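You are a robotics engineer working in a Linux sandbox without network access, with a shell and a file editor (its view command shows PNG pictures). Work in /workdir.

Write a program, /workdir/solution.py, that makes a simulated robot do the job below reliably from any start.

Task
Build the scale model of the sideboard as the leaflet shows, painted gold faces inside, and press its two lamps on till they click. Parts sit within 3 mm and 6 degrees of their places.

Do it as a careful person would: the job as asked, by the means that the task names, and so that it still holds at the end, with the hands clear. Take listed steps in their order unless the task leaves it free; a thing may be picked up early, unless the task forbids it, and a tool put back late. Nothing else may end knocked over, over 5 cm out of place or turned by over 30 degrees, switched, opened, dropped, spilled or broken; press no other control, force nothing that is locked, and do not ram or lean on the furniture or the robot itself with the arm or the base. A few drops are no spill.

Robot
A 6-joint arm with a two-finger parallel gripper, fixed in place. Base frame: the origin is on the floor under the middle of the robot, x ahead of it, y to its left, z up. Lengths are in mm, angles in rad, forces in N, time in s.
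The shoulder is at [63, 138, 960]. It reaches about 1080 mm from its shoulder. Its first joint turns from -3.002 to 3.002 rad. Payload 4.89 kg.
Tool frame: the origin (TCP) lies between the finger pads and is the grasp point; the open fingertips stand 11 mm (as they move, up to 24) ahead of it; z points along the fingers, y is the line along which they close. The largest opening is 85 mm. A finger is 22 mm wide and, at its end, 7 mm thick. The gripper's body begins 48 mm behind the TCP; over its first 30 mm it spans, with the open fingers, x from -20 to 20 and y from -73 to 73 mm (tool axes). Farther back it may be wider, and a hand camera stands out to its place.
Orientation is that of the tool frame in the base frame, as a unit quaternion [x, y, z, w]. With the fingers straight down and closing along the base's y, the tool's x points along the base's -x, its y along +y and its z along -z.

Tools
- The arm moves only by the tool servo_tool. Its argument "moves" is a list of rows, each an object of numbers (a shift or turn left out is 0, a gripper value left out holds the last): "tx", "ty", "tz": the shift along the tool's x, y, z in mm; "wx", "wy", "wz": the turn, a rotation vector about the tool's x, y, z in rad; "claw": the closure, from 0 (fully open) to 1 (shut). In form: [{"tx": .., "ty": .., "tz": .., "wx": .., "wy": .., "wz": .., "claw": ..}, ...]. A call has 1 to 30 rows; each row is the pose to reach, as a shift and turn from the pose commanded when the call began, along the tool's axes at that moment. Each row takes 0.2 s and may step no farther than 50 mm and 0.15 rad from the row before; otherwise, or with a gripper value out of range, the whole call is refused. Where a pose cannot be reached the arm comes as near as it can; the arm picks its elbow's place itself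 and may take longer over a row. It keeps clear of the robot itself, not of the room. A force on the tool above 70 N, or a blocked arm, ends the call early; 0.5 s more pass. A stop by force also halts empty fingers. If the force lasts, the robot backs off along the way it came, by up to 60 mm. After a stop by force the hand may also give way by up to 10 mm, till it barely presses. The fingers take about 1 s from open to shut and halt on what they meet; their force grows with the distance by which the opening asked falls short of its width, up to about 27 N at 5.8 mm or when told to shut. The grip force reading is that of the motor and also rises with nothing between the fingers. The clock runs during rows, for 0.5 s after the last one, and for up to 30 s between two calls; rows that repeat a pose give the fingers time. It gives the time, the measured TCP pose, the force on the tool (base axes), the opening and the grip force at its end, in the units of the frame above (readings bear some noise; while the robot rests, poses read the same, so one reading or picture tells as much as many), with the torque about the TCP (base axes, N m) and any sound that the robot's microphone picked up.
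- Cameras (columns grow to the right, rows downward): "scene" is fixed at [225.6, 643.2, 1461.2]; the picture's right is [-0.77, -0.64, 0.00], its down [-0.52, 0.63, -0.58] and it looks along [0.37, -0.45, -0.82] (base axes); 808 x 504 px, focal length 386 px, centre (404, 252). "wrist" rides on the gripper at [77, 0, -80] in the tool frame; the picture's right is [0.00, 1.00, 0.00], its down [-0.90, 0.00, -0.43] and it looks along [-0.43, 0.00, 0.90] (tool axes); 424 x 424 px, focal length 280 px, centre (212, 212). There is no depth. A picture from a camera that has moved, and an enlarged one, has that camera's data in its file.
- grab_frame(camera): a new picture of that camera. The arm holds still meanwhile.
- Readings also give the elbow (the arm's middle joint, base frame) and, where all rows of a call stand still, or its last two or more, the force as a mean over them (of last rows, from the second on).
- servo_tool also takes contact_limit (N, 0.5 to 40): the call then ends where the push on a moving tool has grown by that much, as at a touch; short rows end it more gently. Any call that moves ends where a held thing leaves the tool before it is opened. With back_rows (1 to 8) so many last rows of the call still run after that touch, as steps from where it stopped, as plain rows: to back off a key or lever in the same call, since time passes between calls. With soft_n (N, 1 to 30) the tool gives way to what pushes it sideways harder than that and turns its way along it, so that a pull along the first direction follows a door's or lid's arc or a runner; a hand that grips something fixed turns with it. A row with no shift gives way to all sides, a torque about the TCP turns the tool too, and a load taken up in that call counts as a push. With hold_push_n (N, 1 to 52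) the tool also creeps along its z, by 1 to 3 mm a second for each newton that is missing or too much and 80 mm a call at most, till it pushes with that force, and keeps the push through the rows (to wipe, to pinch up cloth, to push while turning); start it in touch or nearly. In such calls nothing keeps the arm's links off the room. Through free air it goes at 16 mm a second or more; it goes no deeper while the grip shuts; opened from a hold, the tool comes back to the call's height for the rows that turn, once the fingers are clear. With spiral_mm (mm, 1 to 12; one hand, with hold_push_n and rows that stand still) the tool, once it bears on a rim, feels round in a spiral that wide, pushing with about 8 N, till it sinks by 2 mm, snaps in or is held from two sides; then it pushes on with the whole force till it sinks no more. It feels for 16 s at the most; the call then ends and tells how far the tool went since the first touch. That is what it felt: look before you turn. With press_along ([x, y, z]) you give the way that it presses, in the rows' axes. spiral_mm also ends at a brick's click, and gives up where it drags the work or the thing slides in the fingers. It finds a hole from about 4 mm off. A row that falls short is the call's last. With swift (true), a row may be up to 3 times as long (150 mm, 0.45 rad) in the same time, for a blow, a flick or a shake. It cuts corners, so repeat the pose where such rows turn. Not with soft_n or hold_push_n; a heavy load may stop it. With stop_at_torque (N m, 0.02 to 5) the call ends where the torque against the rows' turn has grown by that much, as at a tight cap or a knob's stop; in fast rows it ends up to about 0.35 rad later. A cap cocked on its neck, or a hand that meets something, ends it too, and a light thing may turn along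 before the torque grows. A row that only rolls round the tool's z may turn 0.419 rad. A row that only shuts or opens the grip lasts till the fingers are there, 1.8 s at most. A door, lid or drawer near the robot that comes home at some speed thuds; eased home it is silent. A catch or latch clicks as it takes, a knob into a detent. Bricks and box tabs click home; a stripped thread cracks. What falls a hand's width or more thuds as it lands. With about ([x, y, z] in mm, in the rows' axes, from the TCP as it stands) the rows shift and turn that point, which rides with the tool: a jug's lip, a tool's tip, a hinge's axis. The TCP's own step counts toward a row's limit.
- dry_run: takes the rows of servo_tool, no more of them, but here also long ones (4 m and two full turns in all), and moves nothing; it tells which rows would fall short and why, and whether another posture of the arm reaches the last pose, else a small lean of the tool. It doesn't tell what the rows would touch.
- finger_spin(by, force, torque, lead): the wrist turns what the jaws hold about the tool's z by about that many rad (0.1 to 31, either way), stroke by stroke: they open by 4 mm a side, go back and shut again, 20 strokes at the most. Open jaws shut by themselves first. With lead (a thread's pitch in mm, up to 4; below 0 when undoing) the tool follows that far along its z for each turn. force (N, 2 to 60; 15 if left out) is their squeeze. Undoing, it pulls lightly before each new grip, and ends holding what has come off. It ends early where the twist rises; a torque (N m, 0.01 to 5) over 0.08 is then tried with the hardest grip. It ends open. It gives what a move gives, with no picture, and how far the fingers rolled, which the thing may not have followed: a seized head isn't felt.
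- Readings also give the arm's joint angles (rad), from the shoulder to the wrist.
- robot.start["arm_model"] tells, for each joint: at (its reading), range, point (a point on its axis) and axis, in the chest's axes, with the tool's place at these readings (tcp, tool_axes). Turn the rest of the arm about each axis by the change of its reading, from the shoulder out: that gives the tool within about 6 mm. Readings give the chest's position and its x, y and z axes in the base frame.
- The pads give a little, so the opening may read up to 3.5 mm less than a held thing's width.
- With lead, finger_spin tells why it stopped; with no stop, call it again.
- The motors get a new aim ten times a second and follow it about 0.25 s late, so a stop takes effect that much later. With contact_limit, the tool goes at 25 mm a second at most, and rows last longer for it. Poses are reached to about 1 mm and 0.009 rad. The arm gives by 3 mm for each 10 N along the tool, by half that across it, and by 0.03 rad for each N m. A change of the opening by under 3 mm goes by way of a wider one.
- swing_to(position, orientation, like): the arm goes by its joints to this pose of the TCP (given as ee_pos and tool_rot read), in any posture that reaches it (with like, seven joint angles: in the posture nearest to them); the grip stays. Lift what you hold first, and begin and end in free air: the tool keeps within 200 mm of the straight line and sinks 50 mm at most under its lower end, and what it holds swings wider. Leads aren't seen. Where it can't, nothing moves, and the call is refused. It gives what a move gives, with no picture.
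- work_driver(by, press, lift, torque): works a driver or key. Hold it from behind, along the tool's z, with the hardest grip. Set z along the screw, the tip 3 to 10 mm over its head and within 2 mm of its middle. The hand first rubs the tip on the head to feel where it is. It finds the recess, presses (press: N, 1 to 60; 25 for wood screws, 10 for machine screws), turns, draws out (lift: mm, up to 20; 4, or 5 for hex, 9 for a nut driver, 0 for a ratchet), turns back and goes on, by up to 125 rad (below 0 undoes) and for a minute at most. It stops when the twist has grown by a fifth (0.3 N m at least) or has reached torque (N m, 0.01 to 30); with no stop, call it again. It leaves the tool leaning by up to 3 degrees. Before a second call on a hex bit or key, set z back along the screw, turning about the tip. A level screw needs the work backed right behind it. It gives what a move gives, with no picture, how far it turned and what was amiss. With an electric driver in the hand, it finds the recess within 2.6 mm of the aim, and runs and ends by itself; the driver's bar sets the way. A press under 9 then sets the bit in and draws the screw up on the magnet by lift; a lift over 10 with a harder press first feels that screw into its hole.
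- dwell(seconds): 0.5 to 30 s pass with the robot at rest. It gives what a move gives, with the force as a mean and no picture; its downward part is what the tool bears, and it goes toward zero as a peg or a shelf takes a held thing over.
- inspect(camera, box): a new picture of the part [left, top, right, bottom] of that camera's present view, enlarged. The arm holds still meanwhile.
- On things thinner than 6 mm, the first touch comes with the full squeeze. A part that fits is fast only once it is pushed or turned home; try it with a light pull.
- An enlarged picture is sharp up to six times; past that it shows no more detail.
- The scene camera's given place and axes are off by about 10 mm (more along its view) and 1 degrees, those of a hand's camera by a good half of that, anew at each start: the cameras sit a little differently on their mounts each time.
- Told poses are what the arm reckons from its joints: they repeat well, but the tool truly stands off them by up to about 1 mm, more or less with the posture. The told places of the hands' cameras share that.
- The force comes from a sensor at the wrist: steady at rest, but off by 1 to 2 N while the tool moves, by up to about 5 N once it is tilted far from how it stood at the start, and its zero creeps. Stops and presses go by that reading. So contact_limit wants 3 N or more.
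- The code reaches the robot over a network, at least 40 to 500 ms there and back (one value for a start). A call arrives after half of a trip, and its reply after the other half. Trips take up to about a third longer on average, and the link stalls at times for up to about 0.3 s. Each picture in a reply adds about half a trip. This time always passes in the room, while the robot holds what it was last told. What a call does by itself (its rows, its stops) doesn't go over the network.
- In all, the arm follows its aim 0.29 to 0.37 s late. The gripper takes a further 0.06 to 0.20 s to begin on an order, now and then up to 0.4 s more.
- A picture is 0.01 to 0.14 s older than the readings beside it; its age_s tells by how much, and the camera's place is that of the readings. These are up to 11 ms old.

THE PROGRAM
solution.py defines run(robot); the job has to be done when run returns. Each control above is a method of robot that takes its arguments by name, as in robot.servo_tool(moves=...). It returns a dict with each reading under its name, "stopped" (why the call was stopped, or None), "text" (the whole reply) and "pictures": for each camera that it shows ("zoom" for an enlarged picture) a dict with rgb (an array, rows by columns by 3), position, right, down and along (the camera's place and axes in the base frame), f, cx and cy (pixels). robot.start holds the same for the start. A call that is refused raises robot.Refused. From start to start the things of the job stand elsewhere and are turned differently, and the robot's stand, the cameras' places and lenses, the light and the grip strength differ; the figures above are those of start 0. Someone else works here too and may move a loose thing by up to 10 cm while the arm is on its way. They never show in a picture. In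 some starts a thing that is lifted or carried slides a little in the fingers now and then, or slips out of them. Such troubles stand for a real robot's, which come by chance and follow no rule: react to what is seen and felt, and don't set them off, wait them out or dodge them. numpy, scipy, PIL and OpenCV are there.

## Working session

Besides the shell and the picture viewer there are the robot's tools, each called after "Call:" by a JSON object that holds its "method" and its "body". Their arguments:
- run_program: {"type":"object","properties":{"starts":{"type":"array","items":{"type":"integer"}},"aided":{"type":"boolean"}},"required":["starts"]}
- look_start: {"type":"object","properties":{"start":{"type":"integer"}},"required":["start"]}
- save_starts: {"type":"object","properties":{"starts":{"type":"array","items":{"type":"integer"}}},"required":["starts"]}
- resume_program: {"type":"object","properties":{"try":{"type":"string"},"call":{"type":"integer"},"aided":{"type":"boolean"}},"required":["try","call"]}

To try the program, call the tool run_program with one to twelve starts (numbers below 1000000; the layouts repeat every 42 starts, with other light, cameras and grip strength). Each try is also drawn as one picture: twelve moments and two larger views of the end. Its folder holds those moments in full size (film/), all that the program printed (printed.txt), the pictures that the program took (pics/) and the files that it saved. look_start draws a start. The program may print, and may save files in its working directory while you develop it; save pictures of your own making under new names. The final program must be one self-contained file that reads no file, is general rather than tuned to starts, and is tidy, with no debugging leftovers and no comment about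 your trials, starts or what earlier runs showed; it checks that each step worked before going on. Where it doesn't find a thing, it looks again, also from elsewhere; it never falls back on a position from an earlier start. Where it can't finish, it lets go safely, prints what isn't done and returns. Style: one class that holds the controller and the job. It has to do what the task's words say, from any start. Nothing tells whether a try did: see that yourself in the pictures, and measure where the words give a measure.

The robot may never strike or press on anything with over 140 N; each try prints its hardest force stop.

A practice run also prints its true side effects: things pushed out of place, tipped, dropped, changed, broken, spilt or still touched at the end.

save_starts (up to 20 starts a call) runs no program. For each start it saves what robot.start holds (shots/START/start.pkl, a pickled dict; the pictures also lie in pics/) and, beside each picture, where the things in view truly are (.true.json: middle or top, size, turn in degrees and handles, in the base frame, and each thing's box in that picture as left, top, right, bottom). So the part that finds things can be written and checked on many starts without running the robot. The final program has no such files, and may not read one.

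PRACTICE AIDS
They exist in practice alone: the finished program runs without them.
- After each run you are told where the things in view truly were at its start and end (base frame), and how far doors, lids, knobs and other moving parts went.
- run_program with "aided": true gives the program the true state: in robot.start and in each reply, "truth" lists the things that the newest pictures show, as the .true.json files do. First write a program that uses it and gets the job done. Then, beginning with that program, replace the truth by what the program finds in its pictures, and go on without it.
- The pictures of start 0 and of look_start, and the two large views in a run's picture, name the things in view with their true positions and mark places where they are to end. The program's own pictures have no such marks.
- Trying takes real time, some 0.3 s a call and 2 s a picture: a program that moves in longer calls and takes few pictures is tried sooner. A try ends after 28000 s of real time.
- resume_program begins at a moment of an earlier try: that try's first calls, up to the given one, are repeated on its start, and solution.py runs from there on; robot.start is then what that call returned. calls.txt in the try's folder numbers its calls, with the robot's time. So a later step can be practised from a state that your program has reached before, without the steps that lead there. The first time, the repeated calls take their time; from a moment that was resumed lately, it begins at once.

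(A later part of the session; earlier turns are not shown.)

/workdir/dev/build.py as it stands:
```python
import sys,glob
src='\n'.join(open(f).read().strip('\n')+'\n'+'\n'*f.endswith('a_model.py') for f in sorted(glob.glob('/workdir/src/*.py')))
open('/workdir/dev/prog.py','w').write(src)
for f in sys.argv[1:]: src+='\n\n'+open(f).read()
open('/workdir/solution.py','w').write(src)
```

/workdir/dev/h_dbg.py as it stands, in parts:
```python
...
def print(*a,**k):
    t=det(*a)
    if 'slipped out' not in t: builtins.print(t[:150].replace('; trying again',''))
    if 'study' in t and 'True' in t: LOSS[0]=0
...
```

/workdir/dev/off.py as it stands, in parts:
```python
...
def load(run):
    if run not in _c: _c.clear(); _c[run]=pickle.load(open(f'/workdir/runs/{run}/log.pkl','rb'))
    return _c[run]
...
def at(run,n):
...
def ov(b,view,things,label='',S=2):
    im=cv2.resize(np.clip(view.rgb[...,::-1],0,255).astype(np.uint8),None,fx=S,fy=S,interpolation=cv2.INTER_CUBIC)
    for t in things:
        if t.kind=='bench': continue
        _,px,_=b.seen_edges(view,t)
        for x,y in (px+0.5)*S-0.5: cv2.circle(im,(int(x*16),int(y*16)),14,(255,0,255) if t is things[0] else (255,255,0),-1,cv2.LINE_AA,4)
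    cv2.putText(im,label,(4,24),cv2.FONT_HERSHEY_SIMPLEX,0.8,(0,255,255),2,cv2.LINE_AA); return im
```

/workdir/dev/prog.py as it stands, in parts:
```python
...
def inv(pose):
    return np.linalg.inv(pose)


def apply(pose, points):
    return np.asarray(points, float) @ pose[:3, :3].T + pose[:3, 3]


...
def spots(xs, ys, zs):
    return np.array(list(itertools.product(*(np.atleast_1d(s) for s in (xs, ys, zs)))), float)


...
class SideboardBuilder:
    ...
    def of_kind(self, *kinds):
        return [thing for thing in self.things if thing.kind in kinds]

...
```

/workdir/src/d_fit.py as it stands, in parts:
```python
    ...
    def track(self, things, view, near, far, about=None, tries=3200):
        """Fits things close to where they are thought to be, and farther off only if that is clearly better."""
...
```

```bash
cd /workdir && cat src/h_hands.py src/i_job.py
```

```text
    # ------------------------------------------------------------------ taking and placing

    def confirm(self, part, spread):
        """Measures a part, if it shows from where the hand stands, and makes sure that it has not been moved."""
        seen_at, view = part.pose, self.shoot(self.around(part, 15))
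        if len(self.seen_edges(view, part)[0]) < 45:
            return
        if self.fit([part], [view], (spread, spread, 0.05, 0.05, 0.05, 0.7 * spread)) < 0.36:
            part.pose, part.sure = seen_at, False
            raise Trouble(f"the {part.kind} is no longer where it was")

    def take(self, part, hold):
        """Goes over a part, looks whether it is still there, grips it and lifts it."""
        near = hold.approach @ shift(z=-STAND_OFF)
        part.failed_holds.append(hold)
        overs = [shift(z=z) @ part.pose @ near for z in (70, 45, 20, 0)]
        self.travel(next(pose for pose in overs if self.reach_margin(pose) >= 0), hold.opening)
        self.confirm(part, 6)
        part.sure = False
        if self.feel(part.pose @ near, 5):
            raise Trouble(f"something is in the way to the {part.kind}")
        self.confirm(part, 2)
        goal, part.taken_from = part.pose @ hold.approach, part.pose
        self.feel(goal, 5)
        if np.linalg.norm(self.tool[:3, 3] - goal[:3, 3]) < 3.5:
            if hold.approach is not hold.pose:
                self.slide(shift(z=45) @ self.tool, 4, width=0)
            self.set_width(0)
        if abs(self.width - hold.width) > 3:
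            self.let_go(hold)
            self.give_up_place(part)
            raise Trouble(f"the fingers missed the {part.kind}")
        view = self.shoot(self.around(part, 15))
        self.held, self.hold, self.fumbles, part.dead_ends = part, part.failed_holds.pop(), 0, []
        self.square_grasp(inv(self.tool) @ part.pose if hold.approach is hold.pose else inv(hold.pose))
        self.measure_grasp(view, 2, 0.05, 0.05)
        if any(self.feel(pose, 15) for pose in self.way_up(part)):
            self.let_go(hold)
            part.failed_holds.append(hold)
            raise Trouble(f"the {part.kind} is caught")

    def give_up_place(self, part):
        """Notes that the fingers found nothing to work on; from the second time on, the part may be anywhere."""
        part.dead_ends.append(self.middle(part))
        part.sure, part.lost = False, len(part.dead_ends) > 1

    def way_up(self, part):
        """The tool's poses that lift the gripped part, first drawing it out from under whatever hangs over it."""
        boxes, skin = self.boxes_of(self.others(part, self.bench)), apply(part.pose, self.skin(SHAPES[part.kind], 3))
        skin, sky = skin[self.distance(skin, boxes) > 0.5], self.tool[:3, 3] + 1e6 * Z
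        asides = [length * apply(turn(Z, yaw) @ frame(np.zeros(3), self.base.pose[:3, 0], Z), X)
                  for length in (8, 20, 35, 55) for yaw in range(0, 360, 45)]
        if self.hidden(sky, skin, boxes, 2.0).any():
            for aside in asides:
                if (not self.hidden(sky, skin + aside, boxes, 0.0).any()
                        and all(self.distance(skin + share * aside, boxes).min() > 0 for share in (0.25, 0.5, 0.75))):
                    return [shift(*aside + z * Z) @ self.tool for z in (1, 35)]
        return [shift(z=35) @ self.tool]

    def square_grasp(self, grasp):
        """Sets the held part's pose in the tool frame, squarely between the pads."""
        twist = to_twist(grasp @ self.hold.pose) * [1, 0, 1, 0, 1, 0]
        if self.held.kind == "lamp":
            axis = inv(self.hold.pose)[:3, 2], grasp[:3, 2]
            twist[4] = np.arctan2(np.cross(*axis)[1], axis[0] @ axis[1])
            foot = apply(turn(Y, np.degrees(twist[4])), inv(self.hold.pose)[:3, 3])
            twist[:3] = (grasp[:3, 3] - foot) * [1, 0, 1]
        self.grasp = from_twist(twist) @ inv(self.hold.pose)
        self.set_tool(self.tool)

    def measure_grasp(self, view, across, down, tilt):
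        """Fits the held part, which may have slid this far across and down between the pads, and tilted."""
        level = np.cross(self.tool[:3, 1], Z)
        about = frame(self.tool[:3, 3], level, np.cross(level, self.tool[:3, 1]))
        far = np.array([across, 0.3, down, 0.05, tilt, 0.05])
        score = self.track([self.held], view, np.minimum(far, [0.5, 1, 1.5, 1, 3, 1]), far, about)
        self.square_grasp(inv(self.tool) @ self.held.pose)
        self.upright_in_hand = self.tool[2, :3]
        return score

    def watch_grasp(self, slip):
        """Looks how the held part sits now. It slides downward, whichever way that was in the hand.

        A panel seen edge on shows little but how far it slid.
        """
        view = self.shoot(self.around(self.held, 15))
        if self.held.kind in PANELS and self.hold.width < 10:
            self.measure_grasp(view, 0.05, slip, 0.05)
        else:
            across = 0.5 + slip * np.linalg.norm(self.upright_in_hand - self.tool[2, :3])
            self.measure_grasp(view, min(across, slip), slip, 1.5 * slip)

    def aim(self, pose):
        """Brings the held part to a pose as exactly as the arm can; tells whether the way was free."""
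        for _ in range(3):
            if self.feel(pose @ inv(self.grasp), 5):
                return False
            self.watch_grasp(9)
            if (np.abs((inv(pose) @ self.held.pose)[:3, 3]) < [0.6, 0.6, 2]).all():
                break
        return True

    def let_go(self, hold):
        self.held = None
        self.set_width(hold.opening)
        self.feel(self.tool @ shift(z=-STAND_OFF), 12)

    def push_down(self, force, poses=None, **options):
        down = list(map(float, -self.tool[2, :3]))
        self.send(poses or [self.tool] * 6, hold_push_n=force, press_along=down, **options)

    def push_home(self, part, goal, hole):
        """Lowers the held part to its goal and tells whether it is in.

        A tab that meets the rim of its slot feels round for it; a lamp that is on its peg is pressed till it clicks.
        """
        def height():
            return part.pose[2, 3] - goal[2, 3]

        clicks, lamp = self.clicks, hole and part.kind == "lamp"
        self.feel(shift(z=-height() - (3 if lamp else 0.5)) @ self.tool, 6)
        if lamp and self.clicks == clicks and height() < 5.5:
            self.push_down(18)
            self.watch_grasp(9)
        elif hole and not lamp and height() > (7 if part.kind == "top" else 3):
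            self.push_down(10, spiral_mm=3.5)
        return self.clicks > clicks or -5 < height() < (4 if lamp else 7)

    def peg_offset(self, seat):
        """Looks where the top stands now, and tells how far aside of a lamp's seat its peg is."""
        top = self.of_kind("top")[0]
        self.track([top], self.shoot(), (0.8, 0.8, 0.05, 0.05, 0.05, 0.3), (6, 6, 0.05, 0.05, 0.05, 1.5))
        return min(apply(top.pose, spots((-PEG_X, PEG_X), 0, 0)) - seat[:3, 3], key=np.linalg.norm)[:2]

    def square_top(self, seat):
        """The loose panels let the top stand a little aside; the held lamp, once on its peg, draws it back."""
        way = shift(*(seat - self.held.pose)[:2, 3])
        if np.linalg.norm(way[:3, 3]) > 1:
            self.feel(way @ self.tool, 5)
            self.of_kind("top")[0].pose = way @ self.of_kind("top")[0].pose

    def bring_in(self, part, goal, entries, hole):
        """Takes the held part by its entries to its goal and tells whether it got there; else it backs out again."""
        if not self.aim(goal @ entries[0]):
            raise Trouble(f"something is in the way of the {part.kind}")
        way_back = [self.tool]
        for entry in entries[1:]:
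            if self.feel(goal @ entry @ inv(self.grasp), 6):
                break
            way_back.insert(0, self.tool)
        else:
            aimed = not hole or len(entries) == 1 or self.aim(goal @ entries[-1])
            if aimed and self.push_home(part, goal, hole):
                return True
        for pose in way_back:
            self.feel(pose, 15)
        return False

    def put(self, part, target):
        """Carries the held part to a target, feels it in and lets go."""
        def go_over():
            self.travel(shift(z=30) @ thing.pose @ place @ entries[0] @ inv(self.grasp))
            self.watch_grasp(14)

        thing, place, entries = target
        go_over()
        if thing is self.base and not self.follow_base(self.shoot()):
            self.find_model()
            go_over()
        hole = part.kind != "shelf" and thing is not self.bench and place[2, 2] > 0.9
        goal, lamp = thing.pose @ place, hole and part.kind == "lamp"
        for aside in np.array([(0, 0), (1, 0), (-1, 0), (0, -1), (0, 1)]):
            aimed = shift(*self.peg_offset(goal)) @ goal @ shift(*1.5 * aside) if lamp else goal @ shift(*aside)
            if self.bring_in(part, aimed, entries, hole):
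                if lamp:
                    self.square_top(goal)
                return self.let_go(self.hold)
        raise Trouble(f"the {part.kind} does not go in")

    def lower_to_bench(self):
        """Takes the held part, as it is held, to a free spot well inside the bench and lowers it till it touches."""
        part, bench = self.held, self.bench.pose[2, 3]
        boxes, cloud = self.boxes_of(self.others(part, self.bench)), self.loaded_cloud(self.hold.opening)
        drop = bench - apply(self.tool, cloud[0])[:, 2].min()
        for spot in sorted(self.bare_spots, key=lambda spot: 0.2 * np.linalg.norm(spot - self.middle(part))
                           - min(self.depth_in_bench(spot), 60)):
            tool = shift(*(spot - self.middle(part))[:2], drop + 1) @ self.tool
            over = shift(z=35) @ tool
            if self.reach_margin(tool, over) > 0 and self.clearance(tool, cloud, boxes) > 25:
                self.travel(over)
                return self.feel(shift(z=-8) @ tool, 5)
        raise Trouble(f"there is no room to put the {part.kind} down")

    def set_down(self):
        self.lower_to_bench()
        self.let_go(self.hold)

    def regrip(self):
        """Stands a pinched panel on the bench, lets it settle between the loosened pads and grips it anew."""
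        self.lower_to_bench()
        self.grasp = inv(self.hold.pose)
        self.set_width(11)
        self.feel(shift(z=self.bench.pose[2, 3] + TAB - self.held.pose[2, 3]) @ self.tool, 6)
        self.set_width(0)
        self.measure_grasp(self.shoot(self.around(self.held, 15)), 12, 0.05, 0.05)
        self.feel(shift(z=35) @ self.tool, 15)

    # ------------------------------------------------------------------ working with the fingertips

    @staticmethod
    def tip_poses(point, heading):
        """Tool poses with the shut fingertips' lowest edge on a point, square to a heading, the most upright first."""
        pads = np.concatenate([corners_of(*pad) for pad in hand_boxes(0)[:2]])
        leans = [(0, 0)] + list(itertools.product((15, 28, 40, 50), range(0, 360, 30)))
        for (lean, side), roll in itertools.product(leans, range(0, 360, 90)):
            tool = frame(np.zeros(3), heading, -Z) @ turn(apply(turn(Z, side), Y), lean) @ turn(Z, roll)
            tips = apply(tool, pads)
            yield shift(*point - tips[tips[:, 2] < tips[:, 2].min() + 0.1].mean(0)) @ tool

    def fingertips_on(self, part, aside, way):
        """The tool pose with the shut fingertips on a part, aside from its middle, and room to go along a way."""
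        skin = apply(part.pose, self.skin(SHAPES[part.kind], 3))
        point = self.middle(part) + aside
        point[2] = skin[np.linalg.norm(skin[:, :2] - point[:2], axis=1) < 13, 2].max()
        boxes, own, cloud = self.boxes_of(self.others(part)), self.boxes_of([part]), self.hand_cloud(0)
        headings = (apply(turn(Z, yaw), self.outward(point)) for yaw in range(0, 90, 15))
        for tool in itertools.chain.from_iterable(zip(*(self.tip_poses(point, heading) for heading in headings))):
            for _ in range(5):
                tool = shift(z=-self.distance(apply(tool, cloud[0]), own).min()) @ tool
            tools = [tool, shift(z=40) @ tool, shift(*way) @ tool]
            if self.reach_margin(*tools) > 0 and all(self.clearance(probe, cloud, boxes) > 2 for probe in tools):
                return tool
        return None

    def touch(self, tool):
        """Lowers the shut fingertips to a pose and a little past it; returns how far above it they came to rest."""
        self.travel(shift(z=40) @ tool, 0)
        self.feel(shift(z=-6) @ tool, 4)
        return self.tool[2, 3] - tool[2, 3]

    def feel_seated(self, part, seat):
        """Feels at both ends whether a part stands as high as it does in its seat, and presses what stands proud."""
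        part.pose, lamp = self.base.pose @ seat, part.kind == "lamp"
        for share in (0,) if lamp else (-0.5, 0.5):
            tool = self.fingertips_on(part, share * SHAPES[part.kind][0][1][0] * part.pose[:3, 0], np.zeros(3))
            if tool is None:
                continue
            proud = self.touch(tool)
            if -2.5 < proud < 8 and (lamp or proud > 1.5):
                self.push_down(35 if lamp else 10)
                proud = self.touch(tool)
            self.feel(shift(z=30) @ self.tool, 15)
            if abs(proud) > 2.5:
                return False
        return True

    def free_ways(self, part):
        """The shifts by which a part can slide, first those that end roomy, near and in easy reach.

        A part that leans on something low can ride up on it.
        """
        boxes = self.boxes_of(self.others(part, self.bench))
        skin = apply(part.pose, self.skin(SHAPES[part.kind], 3)) + 2.5 * Z
        skin, ways = skin[self.distance(skin, boxes) > 0], []
        face = part.pose[:3, 1 if part.kind in PANELS else 2]
        for heading in (apply(turn(Z, yaw), X) for yaw in range(0, 360, 15)):
            slope = max(0, -heading @ face / face[2]) if abs(face[2]) > 0.8 else 0
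            for length in range(15, 181, 15):
                rides = (length * heading + rise * Z for rise in np.arange(0, min(slope * length, RACK) + 1, 2))
                way = next((way for way in rides if self.distance(skin + way, boxes).min() > -0.8), None)
                if way is None or self.depth_in_bench(self.middle(part) + way) < -10:
                    break
                ways.append(way)
        return sorted(ways, key=lambda way: 0.12 * np.linalg.norm(way) - self.distance(skin + way, boxes).mean()
                      + 0.3 * max(0, np.linalg.norm((self.middle(part) + way - SHOULDER)[:2]) - 830))

    def fingertips_behind(self, part, way):
        """The tool pose with the shut fingertips just behind a part, and room to push it along a way."""
        axes = frame(self.middle(part), way, Z)
        x, y, z = apply(inv(axes) @ part.pose, self.skin(SHAPES[part.kind], 2.5)).T
        rear = x[abs(y) < 8].min()
        heights = z[(abs(y) < 8) & (x < rear + 4)]
        boxes, own, cloud = self.boxes_of(self.others(part)), self.boxes_of([part]), self.hand_cloud(0)
        levels = np.arange(heights.min() + 1.2, heights.max() - 2, max(1.5, np.ptp(heights) / 4))
        for tool, level in itertools.product(self.tip_poses(axes[:3, 3], way), levels):
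            tool = shift(*(rear - 10) * unit(way) + level * Z) @ tool
            for _ in range(8):
                if self.clearance(tool, cloud, own) < 2.5:
                    tool = shift(*-2.5 * unit(way)) @ tool
            probes = [tool, shift(z=40) @ tool] + self.between(tool, shift(*way) @ tool, 12)[::-1]
            if (all(self.clearance(probe, cloud, boxes) > 1 for probe in probes) and self.reach_margin(*probes) > 0
                    and min(self.clearance(shift(z=rise) @ tool, cloud, own) for rise in (0, 8, 20)) > 2):
                return tool
        return None

    def shove(self, part, way):
        """Pushes a part along a way with the fingertips behind it; tells whether there was room for them."""
        tool = self.fingertips_behind(part, way)
        if tool is None:
            return False
        self.travel(shift(z=40) @ tool, 0)
        if not self.feel(tool, 4) or self.tool[2, 3] < tool[2, 3] + 2:
            self.feel(shift(*way) @ self.tool, 4)
            part.pose = shift(*(self.tool - tool)[:2, 3] * 0.85) @ part.pose
            self.feel(shift(*-4 * unit(way)) @ self.tool, 6)
        return True

    def drag(self, part, way):
        """Draws a part along a way under the fingertips, which slip on it; tells whether there was room for them."""
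        tool = self.fingertips_on(part, -way / 5, way)
        if tool is None:
            return False
        if abs(self.touch(tool)) > 4:
            self.give_up_place(part)
            raise Trouble(f"the {part.kind} does not lie as it seemed to")
        self.push_down(6)
        self.push_down(6, self.between(self.tool, shift(*way) @ self.tool, 3))
        part.pose = shift(*0.5 * way) @ part.pose
        return True

    def nudge(self, part, seat):
        """Slides a part that cannot be gripped where it lies towards where it can be."""
        @functools.cache
        def helps(index):
            with self.imagined(part, shift(*ways[index]) @ part.pose):
                return self.plan(part, seat) is not None

        start, part.sure = self.middle(part), False
        in_vain = [way for place, way in part.nudges if np.linalg.norm(place - start) < 5]
        ways = [way for way in self.free_ways(part) if all(unit(way) @ tried < 0.85 for tried in in_vain)][:72]
        ways = ways[::1 + len(ways) // 30]
        for choosy, (slide, longest) in itertools.product((True, False), ((self.shove, 70), (self.drag, 45))):
            for index, way in enumerate(ways):
                heading = unit(way * [1, 1, 0])
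                if helps(index) == choosy and slide(part, heading * min(np.linalg.norm(way) + 5, longest)):
                    part.nudges.append((start, heading))
                    return self.feel(shift(z=30) @ self.tool, 15)
        self.give_up_place(part)
        raise Trouble(f"the fingers cannot get at the {part.kind}")

    def depth_in_bench(self, point):
        """How far a point lies inside the part of the bench that is known to be well away from its edge."""
        safe = np.array(self.bare_spots + [thing.pose[:3, 3] for thing in self.of_kind("base", *RACKS)])[:, :2]
        return cv2.pointPolygonTest(cv2.convexHull(safe.astype(np.float32)), tuple(map(float, point[:2])), True)

    # ------------------------------------------------------------------ the job

    def misfit(self, part, seat):
        """How far a part is from its seat: sideways and upward in mm, and turned in degrees."""
        offset = inv(self.base.pose @ seat) @ part.pose
        turns = [np.linalg.norm(to_twist(turn(Z, spin) @ offset)[3:]) for spin in SPINS.get(part.kind, (0,))]
        angle = np.arccos(min(offset[2, 2], 1)) if part.kind == "lamp" else min(turns)
        middle = apply(offset, SHAPES[part.kind][0][0][:3, 3]) - SHAPES[part.kind][0][0][:3, 3]
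        return np.linalg.norm(middle[:2]), middle[2], np.degrees(angle)

    def check(self, step):
        """Tells whether a part sits in its place, the right way round: by its click, by sight or else by touch."""
        part = step.part
        part.pose = self.base.pose @ step.seat
        if part.kind == "lamp" and self.clicks > step.clicks:
            return True
        heading = apply(turn(Z, 55 * (part.kind in ("divider", "end panel"))), self.base.pose[:3, 1])
        self.go_to_see(self.middle(part), 170 + SHAPES[part.kind][0][1][0], heading, 42, part)
        view = self.look(self.around(part, 25))
        part.pose = self.base.pose @ step.seat
        score = self.track([part], view, (0.8, 0.8, 0.6, 2, 2, 1), (1.5, 1.5, 8, 3, 3, 2))
        aside, up, angle = self.misfit(part, step.seat)
        if score < 0.3 or (part.kind in PANELS and self.likeness(part, [view]) < 0.6):
            return False
        if part.kind == "top" and aside > 1.5 + step.tries / 20:
            return False
        plain = part.kind not in ("shelf", "lamp") and score > 0.5 and aside < 2.6 and abs(up) < 2 and angle < 4.5
        return plain or self.feel_seated(part, step.seat)

    def review(self):
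        """Feels whether the parts put in so far are still in place, and reopens the steps of those that are not."""
        for step in self.steps:
            if step.done and not self.feel_seated(step.part, step.seat):
                self.built = [thing for thing in self.built if thing is not step.part]
                step.done = step.part.sure = False

    def move_part(self, step):
        """Takes a step's part to its seat, or one move nearer to it."""
        part = step.part
        if self.held and self.fumbles > 1:
            return self.set_down()
        if self.held and self.hold.width < 10 and part.pose[2, 2] > 0.99:
            self.regrip()
        x, y, z = apply(inv(self.base.pose), self.middle(part))
        step.meddled |= not self.held and abs(x) < 150 and abs(y) < 55 and z > DECK
        move = self.plan(part, step.seat)
        if move is None:
            return self.set_down() if self.held else self.nudge(part, step.seat)
        hold, target = move
        step.checks = 0
        if not self.held:
            self.take(part, hold)
        self.put(part, target)

    def advance(self, step):
        """Does the next thing that a step needs."""
        if step.part is None:
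            loose = [part for part in self.of_kind(step.kind) if all(part is not other.part for other in self.steps)]
            step.part = min(loose, key=lambda part: np.linalg.norm((part.pose - self.base.pose @ step.seat)[:3, 3]))
            step.clicks = self.clicks
        part = step.part
        at_seat = not self.held and not part.lost and (np.abs(self.misfit(part, step.seat)) < [15, 20, 30]).all()
        if at_seat and step.checks < (2 if part.sure else 1):
            part.sure = False
            part.sure = self.check(step)
            step.checks += 1
            if part.sure:
                part.pose = self.base.pose @ step.seat
                self.built.append(part)
                step.done = True
                if step.meddled and part.kind not in ("top", "lamp"):
                    self.review()
        elif self.held or part.sure:
            self.move_part(step)
        else:
            self.locate(part)

    def build(self):
        """Works through the leaflet; a step that goes wrong is taken up from how things then are."""
        while step := next((step for step in self.steps if not step.done), None):
            step.tries += 1
            if step.tries > 60 or step.failures > 14:
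                raise Trouble(f"the {step.kind} could not be put in its place")
            try:
                self.advance(step)
            except Trouble as trouble:
                print(f"{trouble}; trying again")
                step.failures += trouble.weight
                self.fumbles += 1
                with contextlib.suppress(Trouble):
                    self.feel(shift(z=30) @ self.tool, 15)

    def withdraw(self):
        """Puts down what the hand still holds and takes the hand well clear."""
        with contextlib.suppress(Trouble):
            if self.held:
                self.set_down()
        with contextlib.suppress(Trouble):
            if self.base:
                self.go_to_see(apply(self.base.pose, [0, -60, 0]), 420, tilt=20, floor=300)

    def run(self):
        try:
            self.survey()
            self.build()
            print("The sideboard is built.")
        except Trouble as trouble:
            print(f"Stopped: {trouble}. Not done:", ", ".join(step.kind for step in self.steps if not step.done))
        self.withdraw()


def run(robot):
    SideboardBuilder(robot).run()
```

```bash
cd /workdir/dev && cat t22.py; cat off.py | head -50; python3 - <<'E'
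import pickle,numpy as np
L=pickle.load(open('../runs/039_start94/log.pkl','rb'))['log']
for e in L[95:]:
    tr={t['name']+str(i):t for i,t in enumerate(e['truth'])}
    print(e['n'],e['state']['call'],[(t['name'][:12],t['centre'],t['yaw'],t.get('tilt')) for t in e['truth'] if 'top' in t['name'] or 'long' in t['name'] or 'base' in t['name']])
E
```

```text
from off import *
import sys
run,name=sys.argv[1:3]; last={}
d=load(run)
for l in d['log']:
    if len(l['state']['things'])<2: continue
    B=l['state']['things'][1][1]
    ts=[apply(inv(B),t['centre']).round() for t in (l.get('truth') or []) if name in t['name']]
    for c in ts:
        if not any(np.linalg.norm(c-np.array(k))<4 for k in last): print(l['n'],'call',l['state']['call'],c)
        for k in list(last):
            if np.linalg.norm(c-np.array(k))<4: break
        else: k=tuple(c)
        last[k]=l['n']
print({tuple(int(x) for x in k):v for k,v in last.items()})
import sys,pickle,numpy as np,cv2
sys.path.insert(0,'/workdir/dev')
from prog import *
np.set_printoptions(precision=1,suppress=True,linewidth=170)
def tw(T): t=to_twist(T); t[3:]=np.degrees(t[3:]); return t
_c={}
def load(run):
    if run not in _c: _c.clear(); _c[run]=pickle.load(open(f'/workdir/runs/{run}/log.pkl','rb'))
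    return _c[run]
def view(run,n):
    l=[l for l in load(run)['log'] if l['n']==n][0]; v=SimpleNamespace(**vars(l['view'])); v.rgb=v.rgb.astype(np.float32); v.novelty=1.0; return v
def at(run,n):
    d=load(run); l=[l for l in d['log'] if l['n']==n][0]; st=l['state']
    b=SideboardBuilder(SimpleNamespace(start=d['start'])); b.things=[]
    for k,p,s in st['things']: b.add(k,p).sure=s
    b.bench=b.things[0]; b.base=b.things[1] if len(b.things)>1 else None; b.mount_error=st['mount']; b.white=st['white']; b.tool=st['tool']; b.grasp=st['grasp']; b.hold=st.get('hold'); b.width=l['view'].width
    b.held=b.things[st['held'][0]] if st['held'] else None; b.built=[b.things[i] for i in st['built']]; b.slots=[(b.of_kind(k)[0],s) for k,s in st['slots']]; b.bare_spots=st['bare']
    for t,q in zip(b.things,st.get('lost',[])): t.lost=q
    for q,(i,dn) in zip(b.steps,st.get('steps',[])): q.part=b.things[i[0]] if i else None; q.done=dn
    if st.get('hold_i'): b.hold=holds(b.held.kind)[st['hold_i'][0]]
    b.truth=l.get('truth')
    return b,view(run,n)
def ov(b,view,things,label='',S=2):
    im=cv2.resize(np.clip(view.rgb[...,::-1],0,255).astype(np.uint8),None,fx=S,fy=S,interpolation=cv2.INTER_CUBIC)
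    for t in things:
        if t.kind=='bench': continue
        _,px,_=b.seen_edges(view,t)
        for x,y in (px+0.5)*S-0.5: cv2.circle(im,(int(x*16),int(y*16)),14,(255,0,255) if t is things[0] else (255,255,0),-1,cv2.LINE_AA,4)
    cv2.putText(im,label,(4,24),cv2.FONT_HERSHEY_SIMPLEX,0.8,(0,255,255),2,cv2.LINE_AA); return im
96 272 [('long model p', [589.0, 504.0, 818.0], -45.0, 0), ('model top', [493.0, 357.0, 751.0], 145.0, 0), ('model base', [569.0, 484.0, 766.0], -45.0, 0)]
97 274 [('long model p', [589.0, 504.0, 818.0], -45.0, 0), ('model top', [493.0, 357.0, 751.0], 145.0, 0), ('model base', [569.0, 484.0, 766.0], -45.0, 0)]
98 280 [('long model p', [589.0, 504.0, 818.0], -45.0, 0), ('model top', [493.0, 357.0, 751.0], 145.0, 0), ('model base', [569.0, 484.0, 766.0], -45.0, 0)]
99 282 [('long model p', [589.0, 504.0, 818.0], -45.0, 0), ('model top', [493.0, 357.0, 751.0], 145.0, 0), ('model base', [569.0, 484.0, 766.0], -45.0, 0)]
100 284 [('long model p', [589.0, 504.0, 818.0], -45.0, 0), ('model top', [493.0, 357.0, 751.0], 145.0, 0), ('model base', [569.0, 484.0, 766.0], -45.0, 0)]
101 287 [('long model p', [589.0, 504.0, 818.0], -45.0, 0), ('model top', [493.0, 357.0, 751.0], 145.0, 0), ('model base', [569.0, 484.0, 766.0], -45.0, 0)]
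102 290 [('long model p', [589.0, 504.0, 818.0], -45.0, 0), ('model top', [493.0, 357.0, 751.0], 145.0, 0), ('model base', [569.0, 484.0, 766.0], -45.0, 0)]
103 291 [('long model p', [589.0, 504.0, 818.0], -45.0, 0), ('model top', [493.0, 357.0, 751.0], 145.0, 0), ('model base', [569.0, 484.0, 766.0], -45.0, 0)]
104 293 [('long model p', [589.0, 504.0, 818.0], -45.0, 0), ('model top', [493.0, 357.0, 751.0], 145.0, 0), ('model base', [569.0, 484.0, 766.0], -45.0, 0)]
105 295 [('long model p', [589.0, 504.0, 818.0], -45.0, 0), ('model top', [493.0, 357.0, 751.0], 145.0, 0), ('model base', [569.0, 484.0, 766.0], -45.0, 0)]
106 301 [('long model p', [589.0, 504.0, 818.0], -45.0, 0), ('model top', [493.0, 357.0, 751.0], 145.0, 0), ('model base', [569.0, 484.0, 766.0], -45.0, 0)]
107 303 [('long model p', [589.0, 504.0, 818.0], -45.0, 0), ('model top', [493.0, 357.0, 751.0], 145.0, 0), ('model base', [569.0, 484.0, 766.0], -45.0, 0)]
108 305 [('long model p', [589.0, 504.0, 818.0], -45.0, 0), ('model top', [493.0, 357.0, 751.0], 145.0, 0), ('model base', [569.0, 484.0, 766.0], -45.0, 0)]
109 308 [('long model p', [589.0, 504.0, 818.0], -45.0, 0), ('model top', [493.0, 357.0, 751.0], 145.0, 0), ('model base', [569.0, 484.0, 766.0], -45.0, 0)]
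110 311 [('long model p', [589.0, 504.0, 818.0], -45.0, 0), ('model top', [493.0, 357.0, 751.0], 145.0, 0), ('model base', [569.0, 484.0, 766.0], -45.0, 0)]
111 312 [('long model p', [589.0, 504.0, 818.0], -45.0, 0), ('model top', [493.0, 357.0, 751.0], 145.0, 0), ('model base', [569.0, 484.0, 766.0], -45.0, 0)]
112 314 [('long model p', [589.0, 504.0, 818.0], -45.0, 0), ('model top', [493.0, 357.0, 751.0], 145.0, 0), ('model base', [569.0, 484.0, 766.0], -45.0, 0)]
113 316 [('long model p', [589.0, 504.0, 818.0], -45.0, 0), ('model top', [493.0, 357.0, 751.0], 145.0, 0), ('model base', [569.0, 484.0, 766.0], -45.0, 0)]
114 318 [('long model p', [589.0, 504.0, 818.0], -45.0, 0), ('model top', [493.0, 357.0, 751.0], 145.0, 0), ('model base', [569.0, 484.0, 766.0], -45.0, 0)]
115 320 [('long model p', [589.0, 504.0, 818.0], -45.0, 0), ('model top', [493.0, 357.0, 751.0], 145.0, 0), ('model base', [569.0, 484.0, 766.0], -45.0, 0)]
116 322 [('long model p', [589.0, 504.0, 818.0], -45.0, 0), ('model top', [493.0, 357.0, 751.0], 145.0, 0), ('model base', [569.0, 484.0, 766.0], -45.0, 0)]
117 324 [('long model p', [589.0, 504.0, 818.0], -45.0, 0), ('model top', [493.0, 357.0, 751.0], 145.0, 0), ('model base', [569.0, 484.0, 766.0], -45.0, 0)]
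118 329 [('long model p', [589.0, 504.0, 818.0], -45.0, 0), ('model top', [493.0, 357.0, 751.0], 145.0, 0), ('model base', [569.0, 484.0, 766.0], -45.0, 0)]
119 331 [('long model p', [589.0, 504.0, 818.0], -45.0, 0), ('model top', [493.0, 357.0, 751.0], 145.0, 0), ('model base', [569.0, 484.0, 766.0], -45.0, 0)]
120 333 [('long model p', [589.0, 504.0, 818.0], -45.0, 0), ('model top', [493.0, 357.0, 751.0], 145.0, 0), ('model base', [569.0, 484.0, 766.0], -45.0, 0)]
121 335 [('long model p', [589.0, 504.0, 818.0], -45.0, 0), ('model top', [493.0, 357.0, 751.0], 145.0, 0), ('model base', [569.0, 484.0, 766.0], -45.0, 0)]
122 338 [('long model p', [589.0, 504.0, 818.0], -45.0, 0), ('model top', [493.0, 357.0, 751.0], 145.0, 0), ('model base', [569.0, 484.0, 766.0], -45.0, 0)]
123 340 [('long model p', [589.0, 504.0, 818.0], -45.0, 0), ('model top', [493.0, 357.0, 751.0], 145.0, 0), ('model base', [569.0, 484.0, 766.0], -45.0, 0)]
124 343 [('long model p', [589.0, 504.0, 818.0], -45.0, 0), ('model top', [493.0, 357.0, 751.0], 145.0, 0), ('model base', [569.0, 484.0, 766.0], -45.0, 0)]
125 346 [('long model p', [589.0, 504.0, 818.0], -45.0, 0), ('model top', [569.0, 484.0, 899.0], 136.0, 0), ('model base', [569.0, 484.0, 766.0], -45.0, 0)]
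126 347 [('long model p', [589.0, 504.0, 818.0], -45.0, 0), ('model top', [569.0, 484.0, 899.0], 136.0, 0), ('model base', [569.0, 484.0, 766.0], -45.0, 0)]
127 349 [('long model p', [589.0, 504.0, 818.0], -45.0, 0), ('model top', [569.0, 484.0, 870.0], 136.0, 1), ('model base', [569.0, 484.0, 766.0], -45.0, 0)]
128 354 [('long model p', [589.0, 504.0, 818.0], -45.0, 1), ('model top', [570.0, 484.0, 857.0], 136.0, 0), ('model base', [569.0, 484.0, 766.0], -45.0, 0)]
129 356 [('long model p', [589.0, 504.0, 818.0], -45.0, 1), ('model top', [570.0, 484.0, 857.0], 136.0, 0), ('model base', [569.0, 484.0, 766.0], -45.0, 0)]
130 358 [('long model p', [589.0, 504.0, 818.0], -45.0, 1), ('model top', [570.0, 484.0, 857.0], 136.0, 0), ('model base', [569.0, 484.0, 766.0], -45.0, 0)]
131 360 [('long model p', [589.0, 504.0, 818.0], -45.0, 1), ('model top', [570.0, 484.0, 857.0], 136.0, 0), ('model base', [569.0, 484.0, 766.0], -45.0, 0)]
132 363 [('long model p', [589.0, 504.0, 818.0], -45.0, 1), ('model top', [570.0, 484.0, 857.0], 136.0, 0), ('model base', [569.0, 484.0, 766.0], -45.0, 0)]
133 365 [('long model p', [589.0, 504.0, 818.0], -45.0, 1), ('model top', [570.0, 484.0, 857.0], 136.0, 0), ('model base', [569.0, 484.0, 766.0], -45.0, 0)]
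134 368 [('long model p', [589.0, 504.0, 818.0], -45.0, 1), ('model top', [570.0, 484.0, 857.0], 136.0, 0), ('model base', [569.0, 484.0, 766.0], -45.0, 0)]
135 372 [('long model p', [589.0, 504.0, 818.0], -45.0, 1), ('model top', [570.0, 484.0, 857.0], 136.0, 0), ('model base', [569.0, 484.0, 766.0], -45.0, 0)]
136 373 [('long model p', [589.0, 504.0, 818.0], -45.0, 1), ('model top', [570.0, 484.0, 857.0], 136.0, 0), ('model base', [569.0, 484.0, 766.0], -45.0, 0)]
137 374 [('long model p', [589.0, 504.0, 818.0], -45.0, 1), ('model top', [570.0, 484.0, 857.0], 136.0, 0), ('model base', [569.0, 484.0, 766.0], -45.0, 0)]
138 376 [('long model p', [589.0, 504.0, 818.0], -45.0, 1), ('model top', [570.0, 484.0, 857.0], 136.0, 0), ('model base', [569.0, 484.0, 766.0], -45.0, 0)]
139 381 [('long model p', [589.0, 504.0, 818.0], -45.0, 1), ('model top', [570.0, 484.0, 856.0], 136.0, 0), ('model base', [569.0, 484.0, 766.0], -45.0, 0)]
140 383 [('long model p', [589.0, 504.0, 818.0], -45.0, 1), ('model top', [570.0, 484.0, 856.0], 136.0, 0), ('model base', [569.0, 484.0, 766.0], -45.0, 0)]
141 385 [('long model p', [589.0, 504.0, 818.0], -45.0, 1), ('model top', [570.0, 484.0, 856.0], 136.0, 0), ('model base', [569.0, 484.0, 766.0], -45.0, 0)]
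142 387 [('long model p', [589.0, 504.0, 818.0], -45.0, 1), ('model top', [570.0, 484.0, 856.0], 136.0, 0), ('model base', [569.0, 484.0, 766.0], -45.0, 0)]
143 389 [('long model p', [589.0, 504.0, 818.0], -45.0, 1), ('model top', [570.0, 484.0, 856.0], 136.0, 0), ('model base', [569.0, 484.0, 766.0], -45.0, 0)]
144 392 [('long model p', [589.0, 504.0, 818.0], -45.0, 1), ('model top', [570.0, 484.0, 856.0], 136.0, 0), ('model base', [569.0, 484.0, 766.0], -45.0, 0)]
145 395 [('long model p', [589.0, 504.0, 818.0], -45.0, 1), ('model top', [570.0, 484.0, 856.0], 136.0, 0), ('model base', [569.0, 484.0, 766.0], -45.0, 0)]
146 396 [('long model p', [589.0, 504.0, 818.0], -45.0, 1), ('model top', [570.0, 484.0, 856.0], 136.0, 0), ('model base', [569.0, 484.0, 766.0], -45.0, 0)]
147 397 [('long model p', [589.0, 504.0, 818.0], -45.0, 1), ('model top', [570.0, 484.0, 856.0], 136.0, 0), ('model base', [569.0, 484.0, 766.0], -45.0, 0)]
148 399 [('long model p', [589.0, 504.0, 818.0], -45.0, 1), ('model top', [570.0, 484.0, 856.0], 136.0, 0), ('model base', [569.0, 484.0, 766.0], -45.0, 0)]
149 401 [('long model p', [589.0, 504.0, 818.0], -45.0, 1), ('model top', [570.0, 484.0, 856.0], 136.0, 0), ('model base', [569.0, 484.0, 766.0], -45.0, 0)]
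150 403 [('long model p', [589.0, 504.0, 818.0], -45.0, 1), ('model top', [570.0, 484.0, 856.0], 136.0, 0), ('model base', [569.0, 484.0, 766.0], -45.0, 0)]
151 409 [('long model p', [590.0, 505.0, 818.0], -45.0, 2), ('model top', [571.0, 485.0, 857.0], 136.0, 0), ('model base', [569.0, 484.0, 766.0], -45.0, 0)]
```

```bash
cd /workdir && grep -h JUDGE runs/03[7-9]*/detail.txt; sed -n 300,409p runs/039_start94/calls.txt | cut -c1-150 | tail -45
```

```text
JUDGE 1.0 362.5 139.6 317.1 197.5 108.8 186.3 309.6 251.1 364.5 178.3 368.9 253.5
JUDGE 0.0 362.5 139.6 321.1 201.2 108.8 185.9 309.0 251.9 365.0 170.8 415.3 270.3
JUDGE 0.0 362.5 139.6 317.1 197.0 108.8 185.9 309.0 252.1 365.4 154.1 355.5 208.2
JUDGE 1.0 362.5 139.6 317.1 197.5 108.8 186.3 309.6 251.1 364.5 171.6 324.6 187.4
JUDGE 0.0 362.5 139.6 317.1 197.5 108.8 185.9 309.0 250.9 364.1 188.8 424.4 253.8
JUDGE 1.0 361.1 138.5 315.7 196.2 108.2 187.2 310.4 252.1 365.4 180.4 467.4 314.4
JUDGE 0.0 0.9 1.1 0.9 1.5 0.7 0.2 0.4 0.9 0.8 1.1 0.9 1.1
JUDGE 0.0 0.1 0.1 2.2 1.5 0.7 0.8 0.4 0.4 0.2 1.8 1.1 0.9
JUDGE 0.0 0.1 0.9 1.6 0.7 0.9 0.2 0.7 0.4 0.2 1.8 1.1 0.9
JUDGE 1.0 0.1 1.1 0.9 2.2 0.9 0.2 0.4 0.7 0.2 0.5 0.9 0.1
JUDGE 0.0 0.1 0.1 0.7 0.7 0.7 0.2 0.7 0.4 0.2 1.1 0.1 0.9
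JUDGE 0.0 0.9 0.1 0.9 2.2 0.7 1.3 0.4 0.7 0.2 0.5 1.4 0.1
JUDGE 0.0 0.1 0.1 1.1 0.7 0.7 0.2 1.0 0.4 0.2 1.1 0.1 0.9
JUDGE 0.0 0.9 0.1 2.2 0.7 0.5 1.3 0.7 0.7 0.2 1.1 0.9 1.4
JUDGE 1.0 1.1 0.9 1.1 1.5 0.7 0.8 1.0 1.3 1.0 1.1 1.1 1.3
JUDGE 0.0 1.1 0.1 0.9 1.6 0.5 0.8 0.7 0.4 1.0 1.5 1.1 1.3
JUDGE 0.0 0.1 0.9 0.9 2.2 2.3 0.2 0.4 0.4 1.0 2.7 2.8 1.1
365 817.3 s inspect
366 820.4 s servo_tool
367 822.5 s servo_tool
368 822.8 s inspect
369 825.9 s servo_tool
370 830.6 s servo_tool
371 832.4 s servo_tool
372 832.7 s inspect
373 833.4 s grab_frame
374 834.1 s grab_frame
375 836.5 s servo_tool
376 836.9 s inspect
377 839.0 s servo_tool
378 840.4 s servo_tool
379 843.1 s servo_tool
380 847.1 s servo_tool
381 847.5 s inspect
382 851.1 s servo_tool
383 851.4 s inspect
384 854.8 s servo_tool
385 855.2 s inspect
386 867.1 s servo_tool
387 867.5 s inspect
388 871.6 s servo_tool
389 872.0 s inspect
390 875.0 s servo_tool
391 877.1 s servo_tool
392 877.4 s inspect
393 880.3 s servo_tool
394 883.9 s servo_tool
395 884.2 s inspect
396 885.0 s grab_frame
397 885.6 s grab_frame
398 888.2 s servo_tool
399 888.5 s inspect
400 890.2 s servo_tool
401 890.5 s inspect
402 892.0 s servo_tool
403 892.4 s inspect
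404 894.6 s servo_tool
405 895.7 s servo_tool
406 897.2 s servo_tool
407 900.0 s servo_tool
408 902.6 s servo_tool
409 903.1 s grab_frame
```

```bash
cd /workdir/dev && python3 build.py >/dev/null 2>&1 || (cd .. && python3 dev/build.py); cat > t26.py <<'E'
from off import *
ims=[]
for run in ['039_start94','039_start88','039_start89','039_start90','039_start91','039_start93']:
    L=load(run)['log']
    for i,l in enumerate(L):
        st=l['state']
        if st['held'] and st['things'][st['held'][0]][0]=='lamp' and l['view'].f<300 and L[i-1]['view'].f<300:
            b,v=at(run,l['n']); top=b.of_kind('top')[0]
            sc=b.track([top], v, (0.8, 0.8, 0.05, 0.05, 0.05, 0.3), (6, 6, 0.05, 0.05, 0.05, 1.5))
            T=inv(b.base.pose)@top.pose
            tt=[t for t in l['truth'] if 'top' in t['name']][0]; tb=[t for t in l['truth'] if 'base' in t['name']][0]
            print(run,l['n'],round(sc,2),apply(T,spots((-92,92),0,0))[:,:2].ravel(),b.base.pose[:3,:3].T@(np.array(tt['centre'])-tb['centre']),tt['yaw'])
            ims.append(ov(b,v,[top],run[-2:]+' %d'%l['n'],1))
cv2.imwrite('/tmp/m.png',np.vstack([np.hstack(ims[i:i+4]) for i in range(0,8,4)]))
E
python3 t26.py; cat ../src/d_fit.py
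```

```text
039_start94 137 0.57 [-91.1  -0.8  92.9   0.7] [ 0.7  0.7 91. ] 136.0
039_start94 147 0.68 [-91.2   0.1  92.8   1.4] [ 0.7  0.7 90. ] 136.0
039_start88 210 0.43 [-92.    0.2  92.    0.1] [ 0.  0. 90.] -45.0
039_start88 220 0.59 [-91.6   0.9  92.4   0.9] [ 0.7  0.7 90. ] -45.0
039_start89 124 0.42 [-92.    0.1  92.   -0.1] [-1.4  0.  90. ] -45.0
039_start89 132 0.57 [-92.1   0.5  91.9   0.2] [-0.  0. 90.] -45.0
039_start90 120 0.57 [-91.8   0.2  92.2   0.2] [ 0.  0. 91.] -45.0
039_start90 132 0.51 [-91.5   1.2  92.5   0.6] [ 0.  0. 90.] -45.0
039_start91 141 0.55 [-92.3   0.3  91.7   0.6] [-1.4 -0.  90. ] -45.0
039_start91 153 0.58 [-92.1   1.   91.9   1.1] [-0.7  0.7 90. ] -45.0
039_start93 131 0.52 [-92.1   0.4  91.9  -0.1] [-1.4  0.  90. ] -45.0
039_start93 139 0.61 [-92.6   1.1  91.4   0.1] [-1.4  0.  90. ] -45.0
    # ------------------------------------------------------------------ fitting things to their edges

    @staticmethod
    def edge_maps(view, blur):
        """For twelve directions, how surely (0 to 255) an edge runs through each pixel, smeared by `blur` pixels."""
        if not hasattr(view, "edges"):
            smooth = cv2.GaussianBlur(view.rgb, (0, 0), 0.9)
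            light = smooth.mean(2, keepdims=True) + 50
            gx, gy = (cv2.Sobel(smooth, -1, i, 1 - i) / (8 * light) for i in (1, 0))
            xx, xy, yy = (gx * gx).sum(2), (gx * gy).sum(2), (gy * gy).sum(2)
            ceiling = cv2.dilate(xx + yy, np.ones((3, 3))) + 4 * np.median(xx + yy) + 0.018 ** 2
            angles = np.radians(np.arange(12, dtype=np.float32) * 15)
            across = [xx * np.cos(a) ** 2 + xy * np.sin(2 * a) + yy * np.sin(a) ** 2 for a in angles]
            maps = np.dstack([np.maximum(6 * power - 5 * (xx + yy), 0) / ceiling for power in across])
            view.edges = {0: np.round(255 * np.minimum(maps, 1)).astype(np.uint8)}
        if blur not in view.edges:
            view.edges[blur] = cv2.GaussianBlur(view.edges[0], (0, 0), blur)
        return view.edges[blur]

    def in_sight(self, view, thing, points):
        """Which of these points of a thing a view shows."""
        eye, world = self.eye(view), apply(thing.pose, points)
        pixels = self.project(view, eye, world)
        shown = ((pixels > 3) & (pixels < np.array(view.rgb.shape[1::-1]) - 4)).all(1)
        shown &= (world - eye[:3, 3]) @ eye[:3, 2] > 20
        for boxes, slack in ((self.boxes_of([thing]), 0.3), (self.boxes_of(self.others(thing)), 1.0),
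                             (self.hand_in_view(view), -0.3)):
            shown[shown] = ~self.hidden(eye[:3, 3], world[shown], boxes, slack)
        return shown

    def seen_edges(self, view, thing):
        """The thing's edge points that a view shows, their pixels and the edges' normals there."""
        points, directions = outline(thing.kind)
        if thing.kind == "lamp":
            facing = frame(np.zeros(3), apply(inv(thing.pose), self.eye(view)[:3, 3]), Z)
            points, directions = apply(facing, points), apply(facing, directions)
        shown = self.in_sight(view, thing, points)
        points, directions = points[shown], directions[shown]
        here, there = (self.project(view, self.eye(view), apply(thing.pose, p)) for p in (points, points + directions))
        return points, here, unit(there - here + 1e-9)[:, ::-1] * [-1, 1]

    @staticmethod
    def edge_offsets(view, pixels, normals, reach):
        """How far along its normal the nearest clear edge is from each pixel; NaN where there is none."""
        steps = np.arange(-reach - 1.5, reach + 1.6, 0.25)
        line = pixels[:, None] + steps[:, None] * normals[:, None]
        sideways = (normals[:, ::-1] * [-1, 1])[:, None]
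        profile = np.mean([cv2.remap(view.rgb, (line + aside * sideways).astype(np.float32), None, cv2.INTER_LINEAR,
                                     borderMode=cv2.BORDER_REPLICATE) for aside in (-2, -1, 0, 1, 2)], axis=0)
        slope = 4 * np.linalg.norm(gaussian_filter1d(profile, 2.5, axis=1, order=1, mode="nearest"), axis=2)
        before, middle, after = slope[:, 5:-7], slope[:, 6:-6], slope[:, 7:-5]
        steps = steps[6:-6]
        clear = (middle >= before) & (middle > after) & (middle > 0.016 * (profile.mean((1, 2))[:, None] + 50))
        best = np.argmax(clear * np.sqrt(middle) * np.exp(-(steps / reach) ** 2), axis=1)
        before, middle, after, clear = (a[np.arange(len(best)), best] for a in (before, middle, after, clear))
        nudge = 0.125 * (before - after) / np.minimum(before - 2 * middle + after, -1e-6)
        return np.where(clear, steps[best] + nudge, np.nan)

    def agreement(self, things, views):
        """The share of these things' edges in sight that the pictures bear out."""
        scores = [np.zeros(12)]
        for view, thing in itertools.product(views, things):
            _, pixels, normals = self.seen_edges(view, thing)
            columns, rows = np.round(pixels).astype(int).T
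            scores.append(np.minimum(self.edge_maps(view, 0)[rows, columns, self.direction_bin(normals)] / 128, 1))
        return float(np.concatenate(scores).mean())

    @staticmethod
    def direction_bin(normals):
        return np.round(np.degrees(np.arctan2(normals[..., 1], normals[..., 0])) / 15).astype(int) % 12

    @staticmethod
    def rarity(normals):
        """Weights that let a few edge points count against many that all run another way."""
        alike = (np.abs(normals @ normals.T) > 0.9).mean(1)
        return np.minimum(0.5 / alike, 4) ** 0.75

    def scan(self, things, views, spread, about, tries):
        """The twist, in units of the spread, at which the things' edges lie best on those in the pictures."""
        sights = []
        for view, thing in itertools.product(views, things):
            points, _, normals = self.seen_edges(view, thing)
            if len(points):
                weights = np.cumsum(self.rarity(normals))
                some = np.searchsorted(weights, np.linspace(0, weights[-1], min(len(points), 40 + 120 // len(views))))
                sights.append((view, apply(inv(about) @ thing.pose, points[some]), self.direction_bin(normals[some])))
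        guesses = self.random.uniform(-1, 1, (tries, 6))
        guesses[0] = 0
        for scatter in (0.15, 0.09, 0.05, 0.03, 0.02):
            twists = guesses * spread
            turns = Rotation.from_rotvec(twists[:, 3:]).as_matrix().transpose(0, 2, 1)
            scores = np.zeros(len(guesses))
            for view, points, bins in sights:
                eye = inv(about) @ self.eye(view)
                pixels = self.project(view, eye, points @ turns + twists[:, None, :3])
                smear = scatter * spread[:3].max() * view.f / np.linalg.norm(eye[:3, 3])
                maps = self.edge_maps(view, 0.7 * 2 ** int(np.clip(np.log2(smear + 1e-9), 0, 3)))
                pixels = np.clip(np.round(pixels), 0, np.array(maps.shape[1::-1]) - 1).astype(int)
                scores += maps[pixels[..., 1], pixels[..., 0], bins].sum(1)
            elite = guesses[np.argsort(-scores * (1 - 0.02 * (guesses ** 2).sum(1)))[:tries // 40]]
            brood = np.repeat(elite, 14, axis=0)
            guesses = np.vstack([elite, np.clip(brood + self.random.normal(0, scatter, brood.shape), -1, 1)])
        return guesses[0]

    def fit(self, things, views, spread, about=None, tries=1600, mount_spread=None):
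        """Moves things as one onto their edges in the pictures and returns how well they then agree.

        The spread tells how far off they may be: three shifts (mm) and three turns (degrees) in the
        frame `about`. With a mount_spread, the hand camera's error is fitted along with them.
        """
        if about is None:
            about = frame(self.middle(things[0]), things[0].pose[:3, 0] + 1e-6 * Y, Z)
        spread = np.r_[spread, [] if mount_spread is None else mount_spread]
        spread = spread * np.resize(np.repeat([1, np.pi / 180], 3), len(spread))
        starts, mount = [inv(about) @ thing.pose for thing in things], self.mount_error
        guess = np.zeros(len(spread))

        def move(scaled):
            twists = scaled * spread
            moved = about @ from_twist(twists[:6])
            for thing, start in zip(things, starts):
                thing.pose = moved @ start
            if mount_spread is not None:
                self.mount_error = mount @ from_twist(twists[6:])

        def misses(scaled, sights):
            move(scaled)
            return np.concatenate([((self.project(view, self.eye(view), apply(thing.pose, points)) - found)
                                    * normals).sum(1) for view, thing, points, found, normals in sights])

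        if tries:
            guess[:6] = self.scan(things, views, spread[:6], about, tries)
        for reach in (3, 2.5, 2, 1.5, 1.5):
            move(guess)
            sights = []
            for view, thing in itertools.product(views, things):
                points, pixels, normals = self.seen_edges(view, thing)
                if len(points):
                    offsets = self.edge_offsets(view, pixels, normals, reach)
                    ok = np.isfinite(offsets)
                    sights.append((view, thing, points[ok], (pixels + offsets[:, None] * normals)[ok], normals[ok]))
            if not sights:
                break
            miss = misses(guess, sights)
            slopes = np.column_stack([misses(guess + step, sights) - miss for step in 0.01 * np.eye(len(guess))]) / 0.01
            step = np.zeros(len(guess))
            for _ in range(4):
                weighted = slopes.T / (1 + ((miss + slopes @ step) / (reach / 3)) ** 2)
                step = -np.linalg.solve(weighted @ slopes + 6 * np.eye(len(guess)), weighted @ miss + 6 * guess)
            guess += step
        move(guess)
        return self.agreement(things, views)

    def track(self, things, view, near, far, about=None, tries=3200):
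        """Fits things close to where they are thought to be, and farther off only if that is clearly better."""
        starts, results = [thing.pose for thing in things], []
        for spread, count, bonus in ((near, 0, 0.06), (far, tries, 0)):
            for thing, pose in zip(things, starts):
                thing.pose = pose
            score = self.fit(things, [view], spread, about, count)
            results.append((score + bonus, score, [thing.pose for thing in things]))
        _, score, poses = max(results, key=lambda result: result[0])
        for thing, pose in zip(things, poses):
            thing.pose = pose
        return score
```

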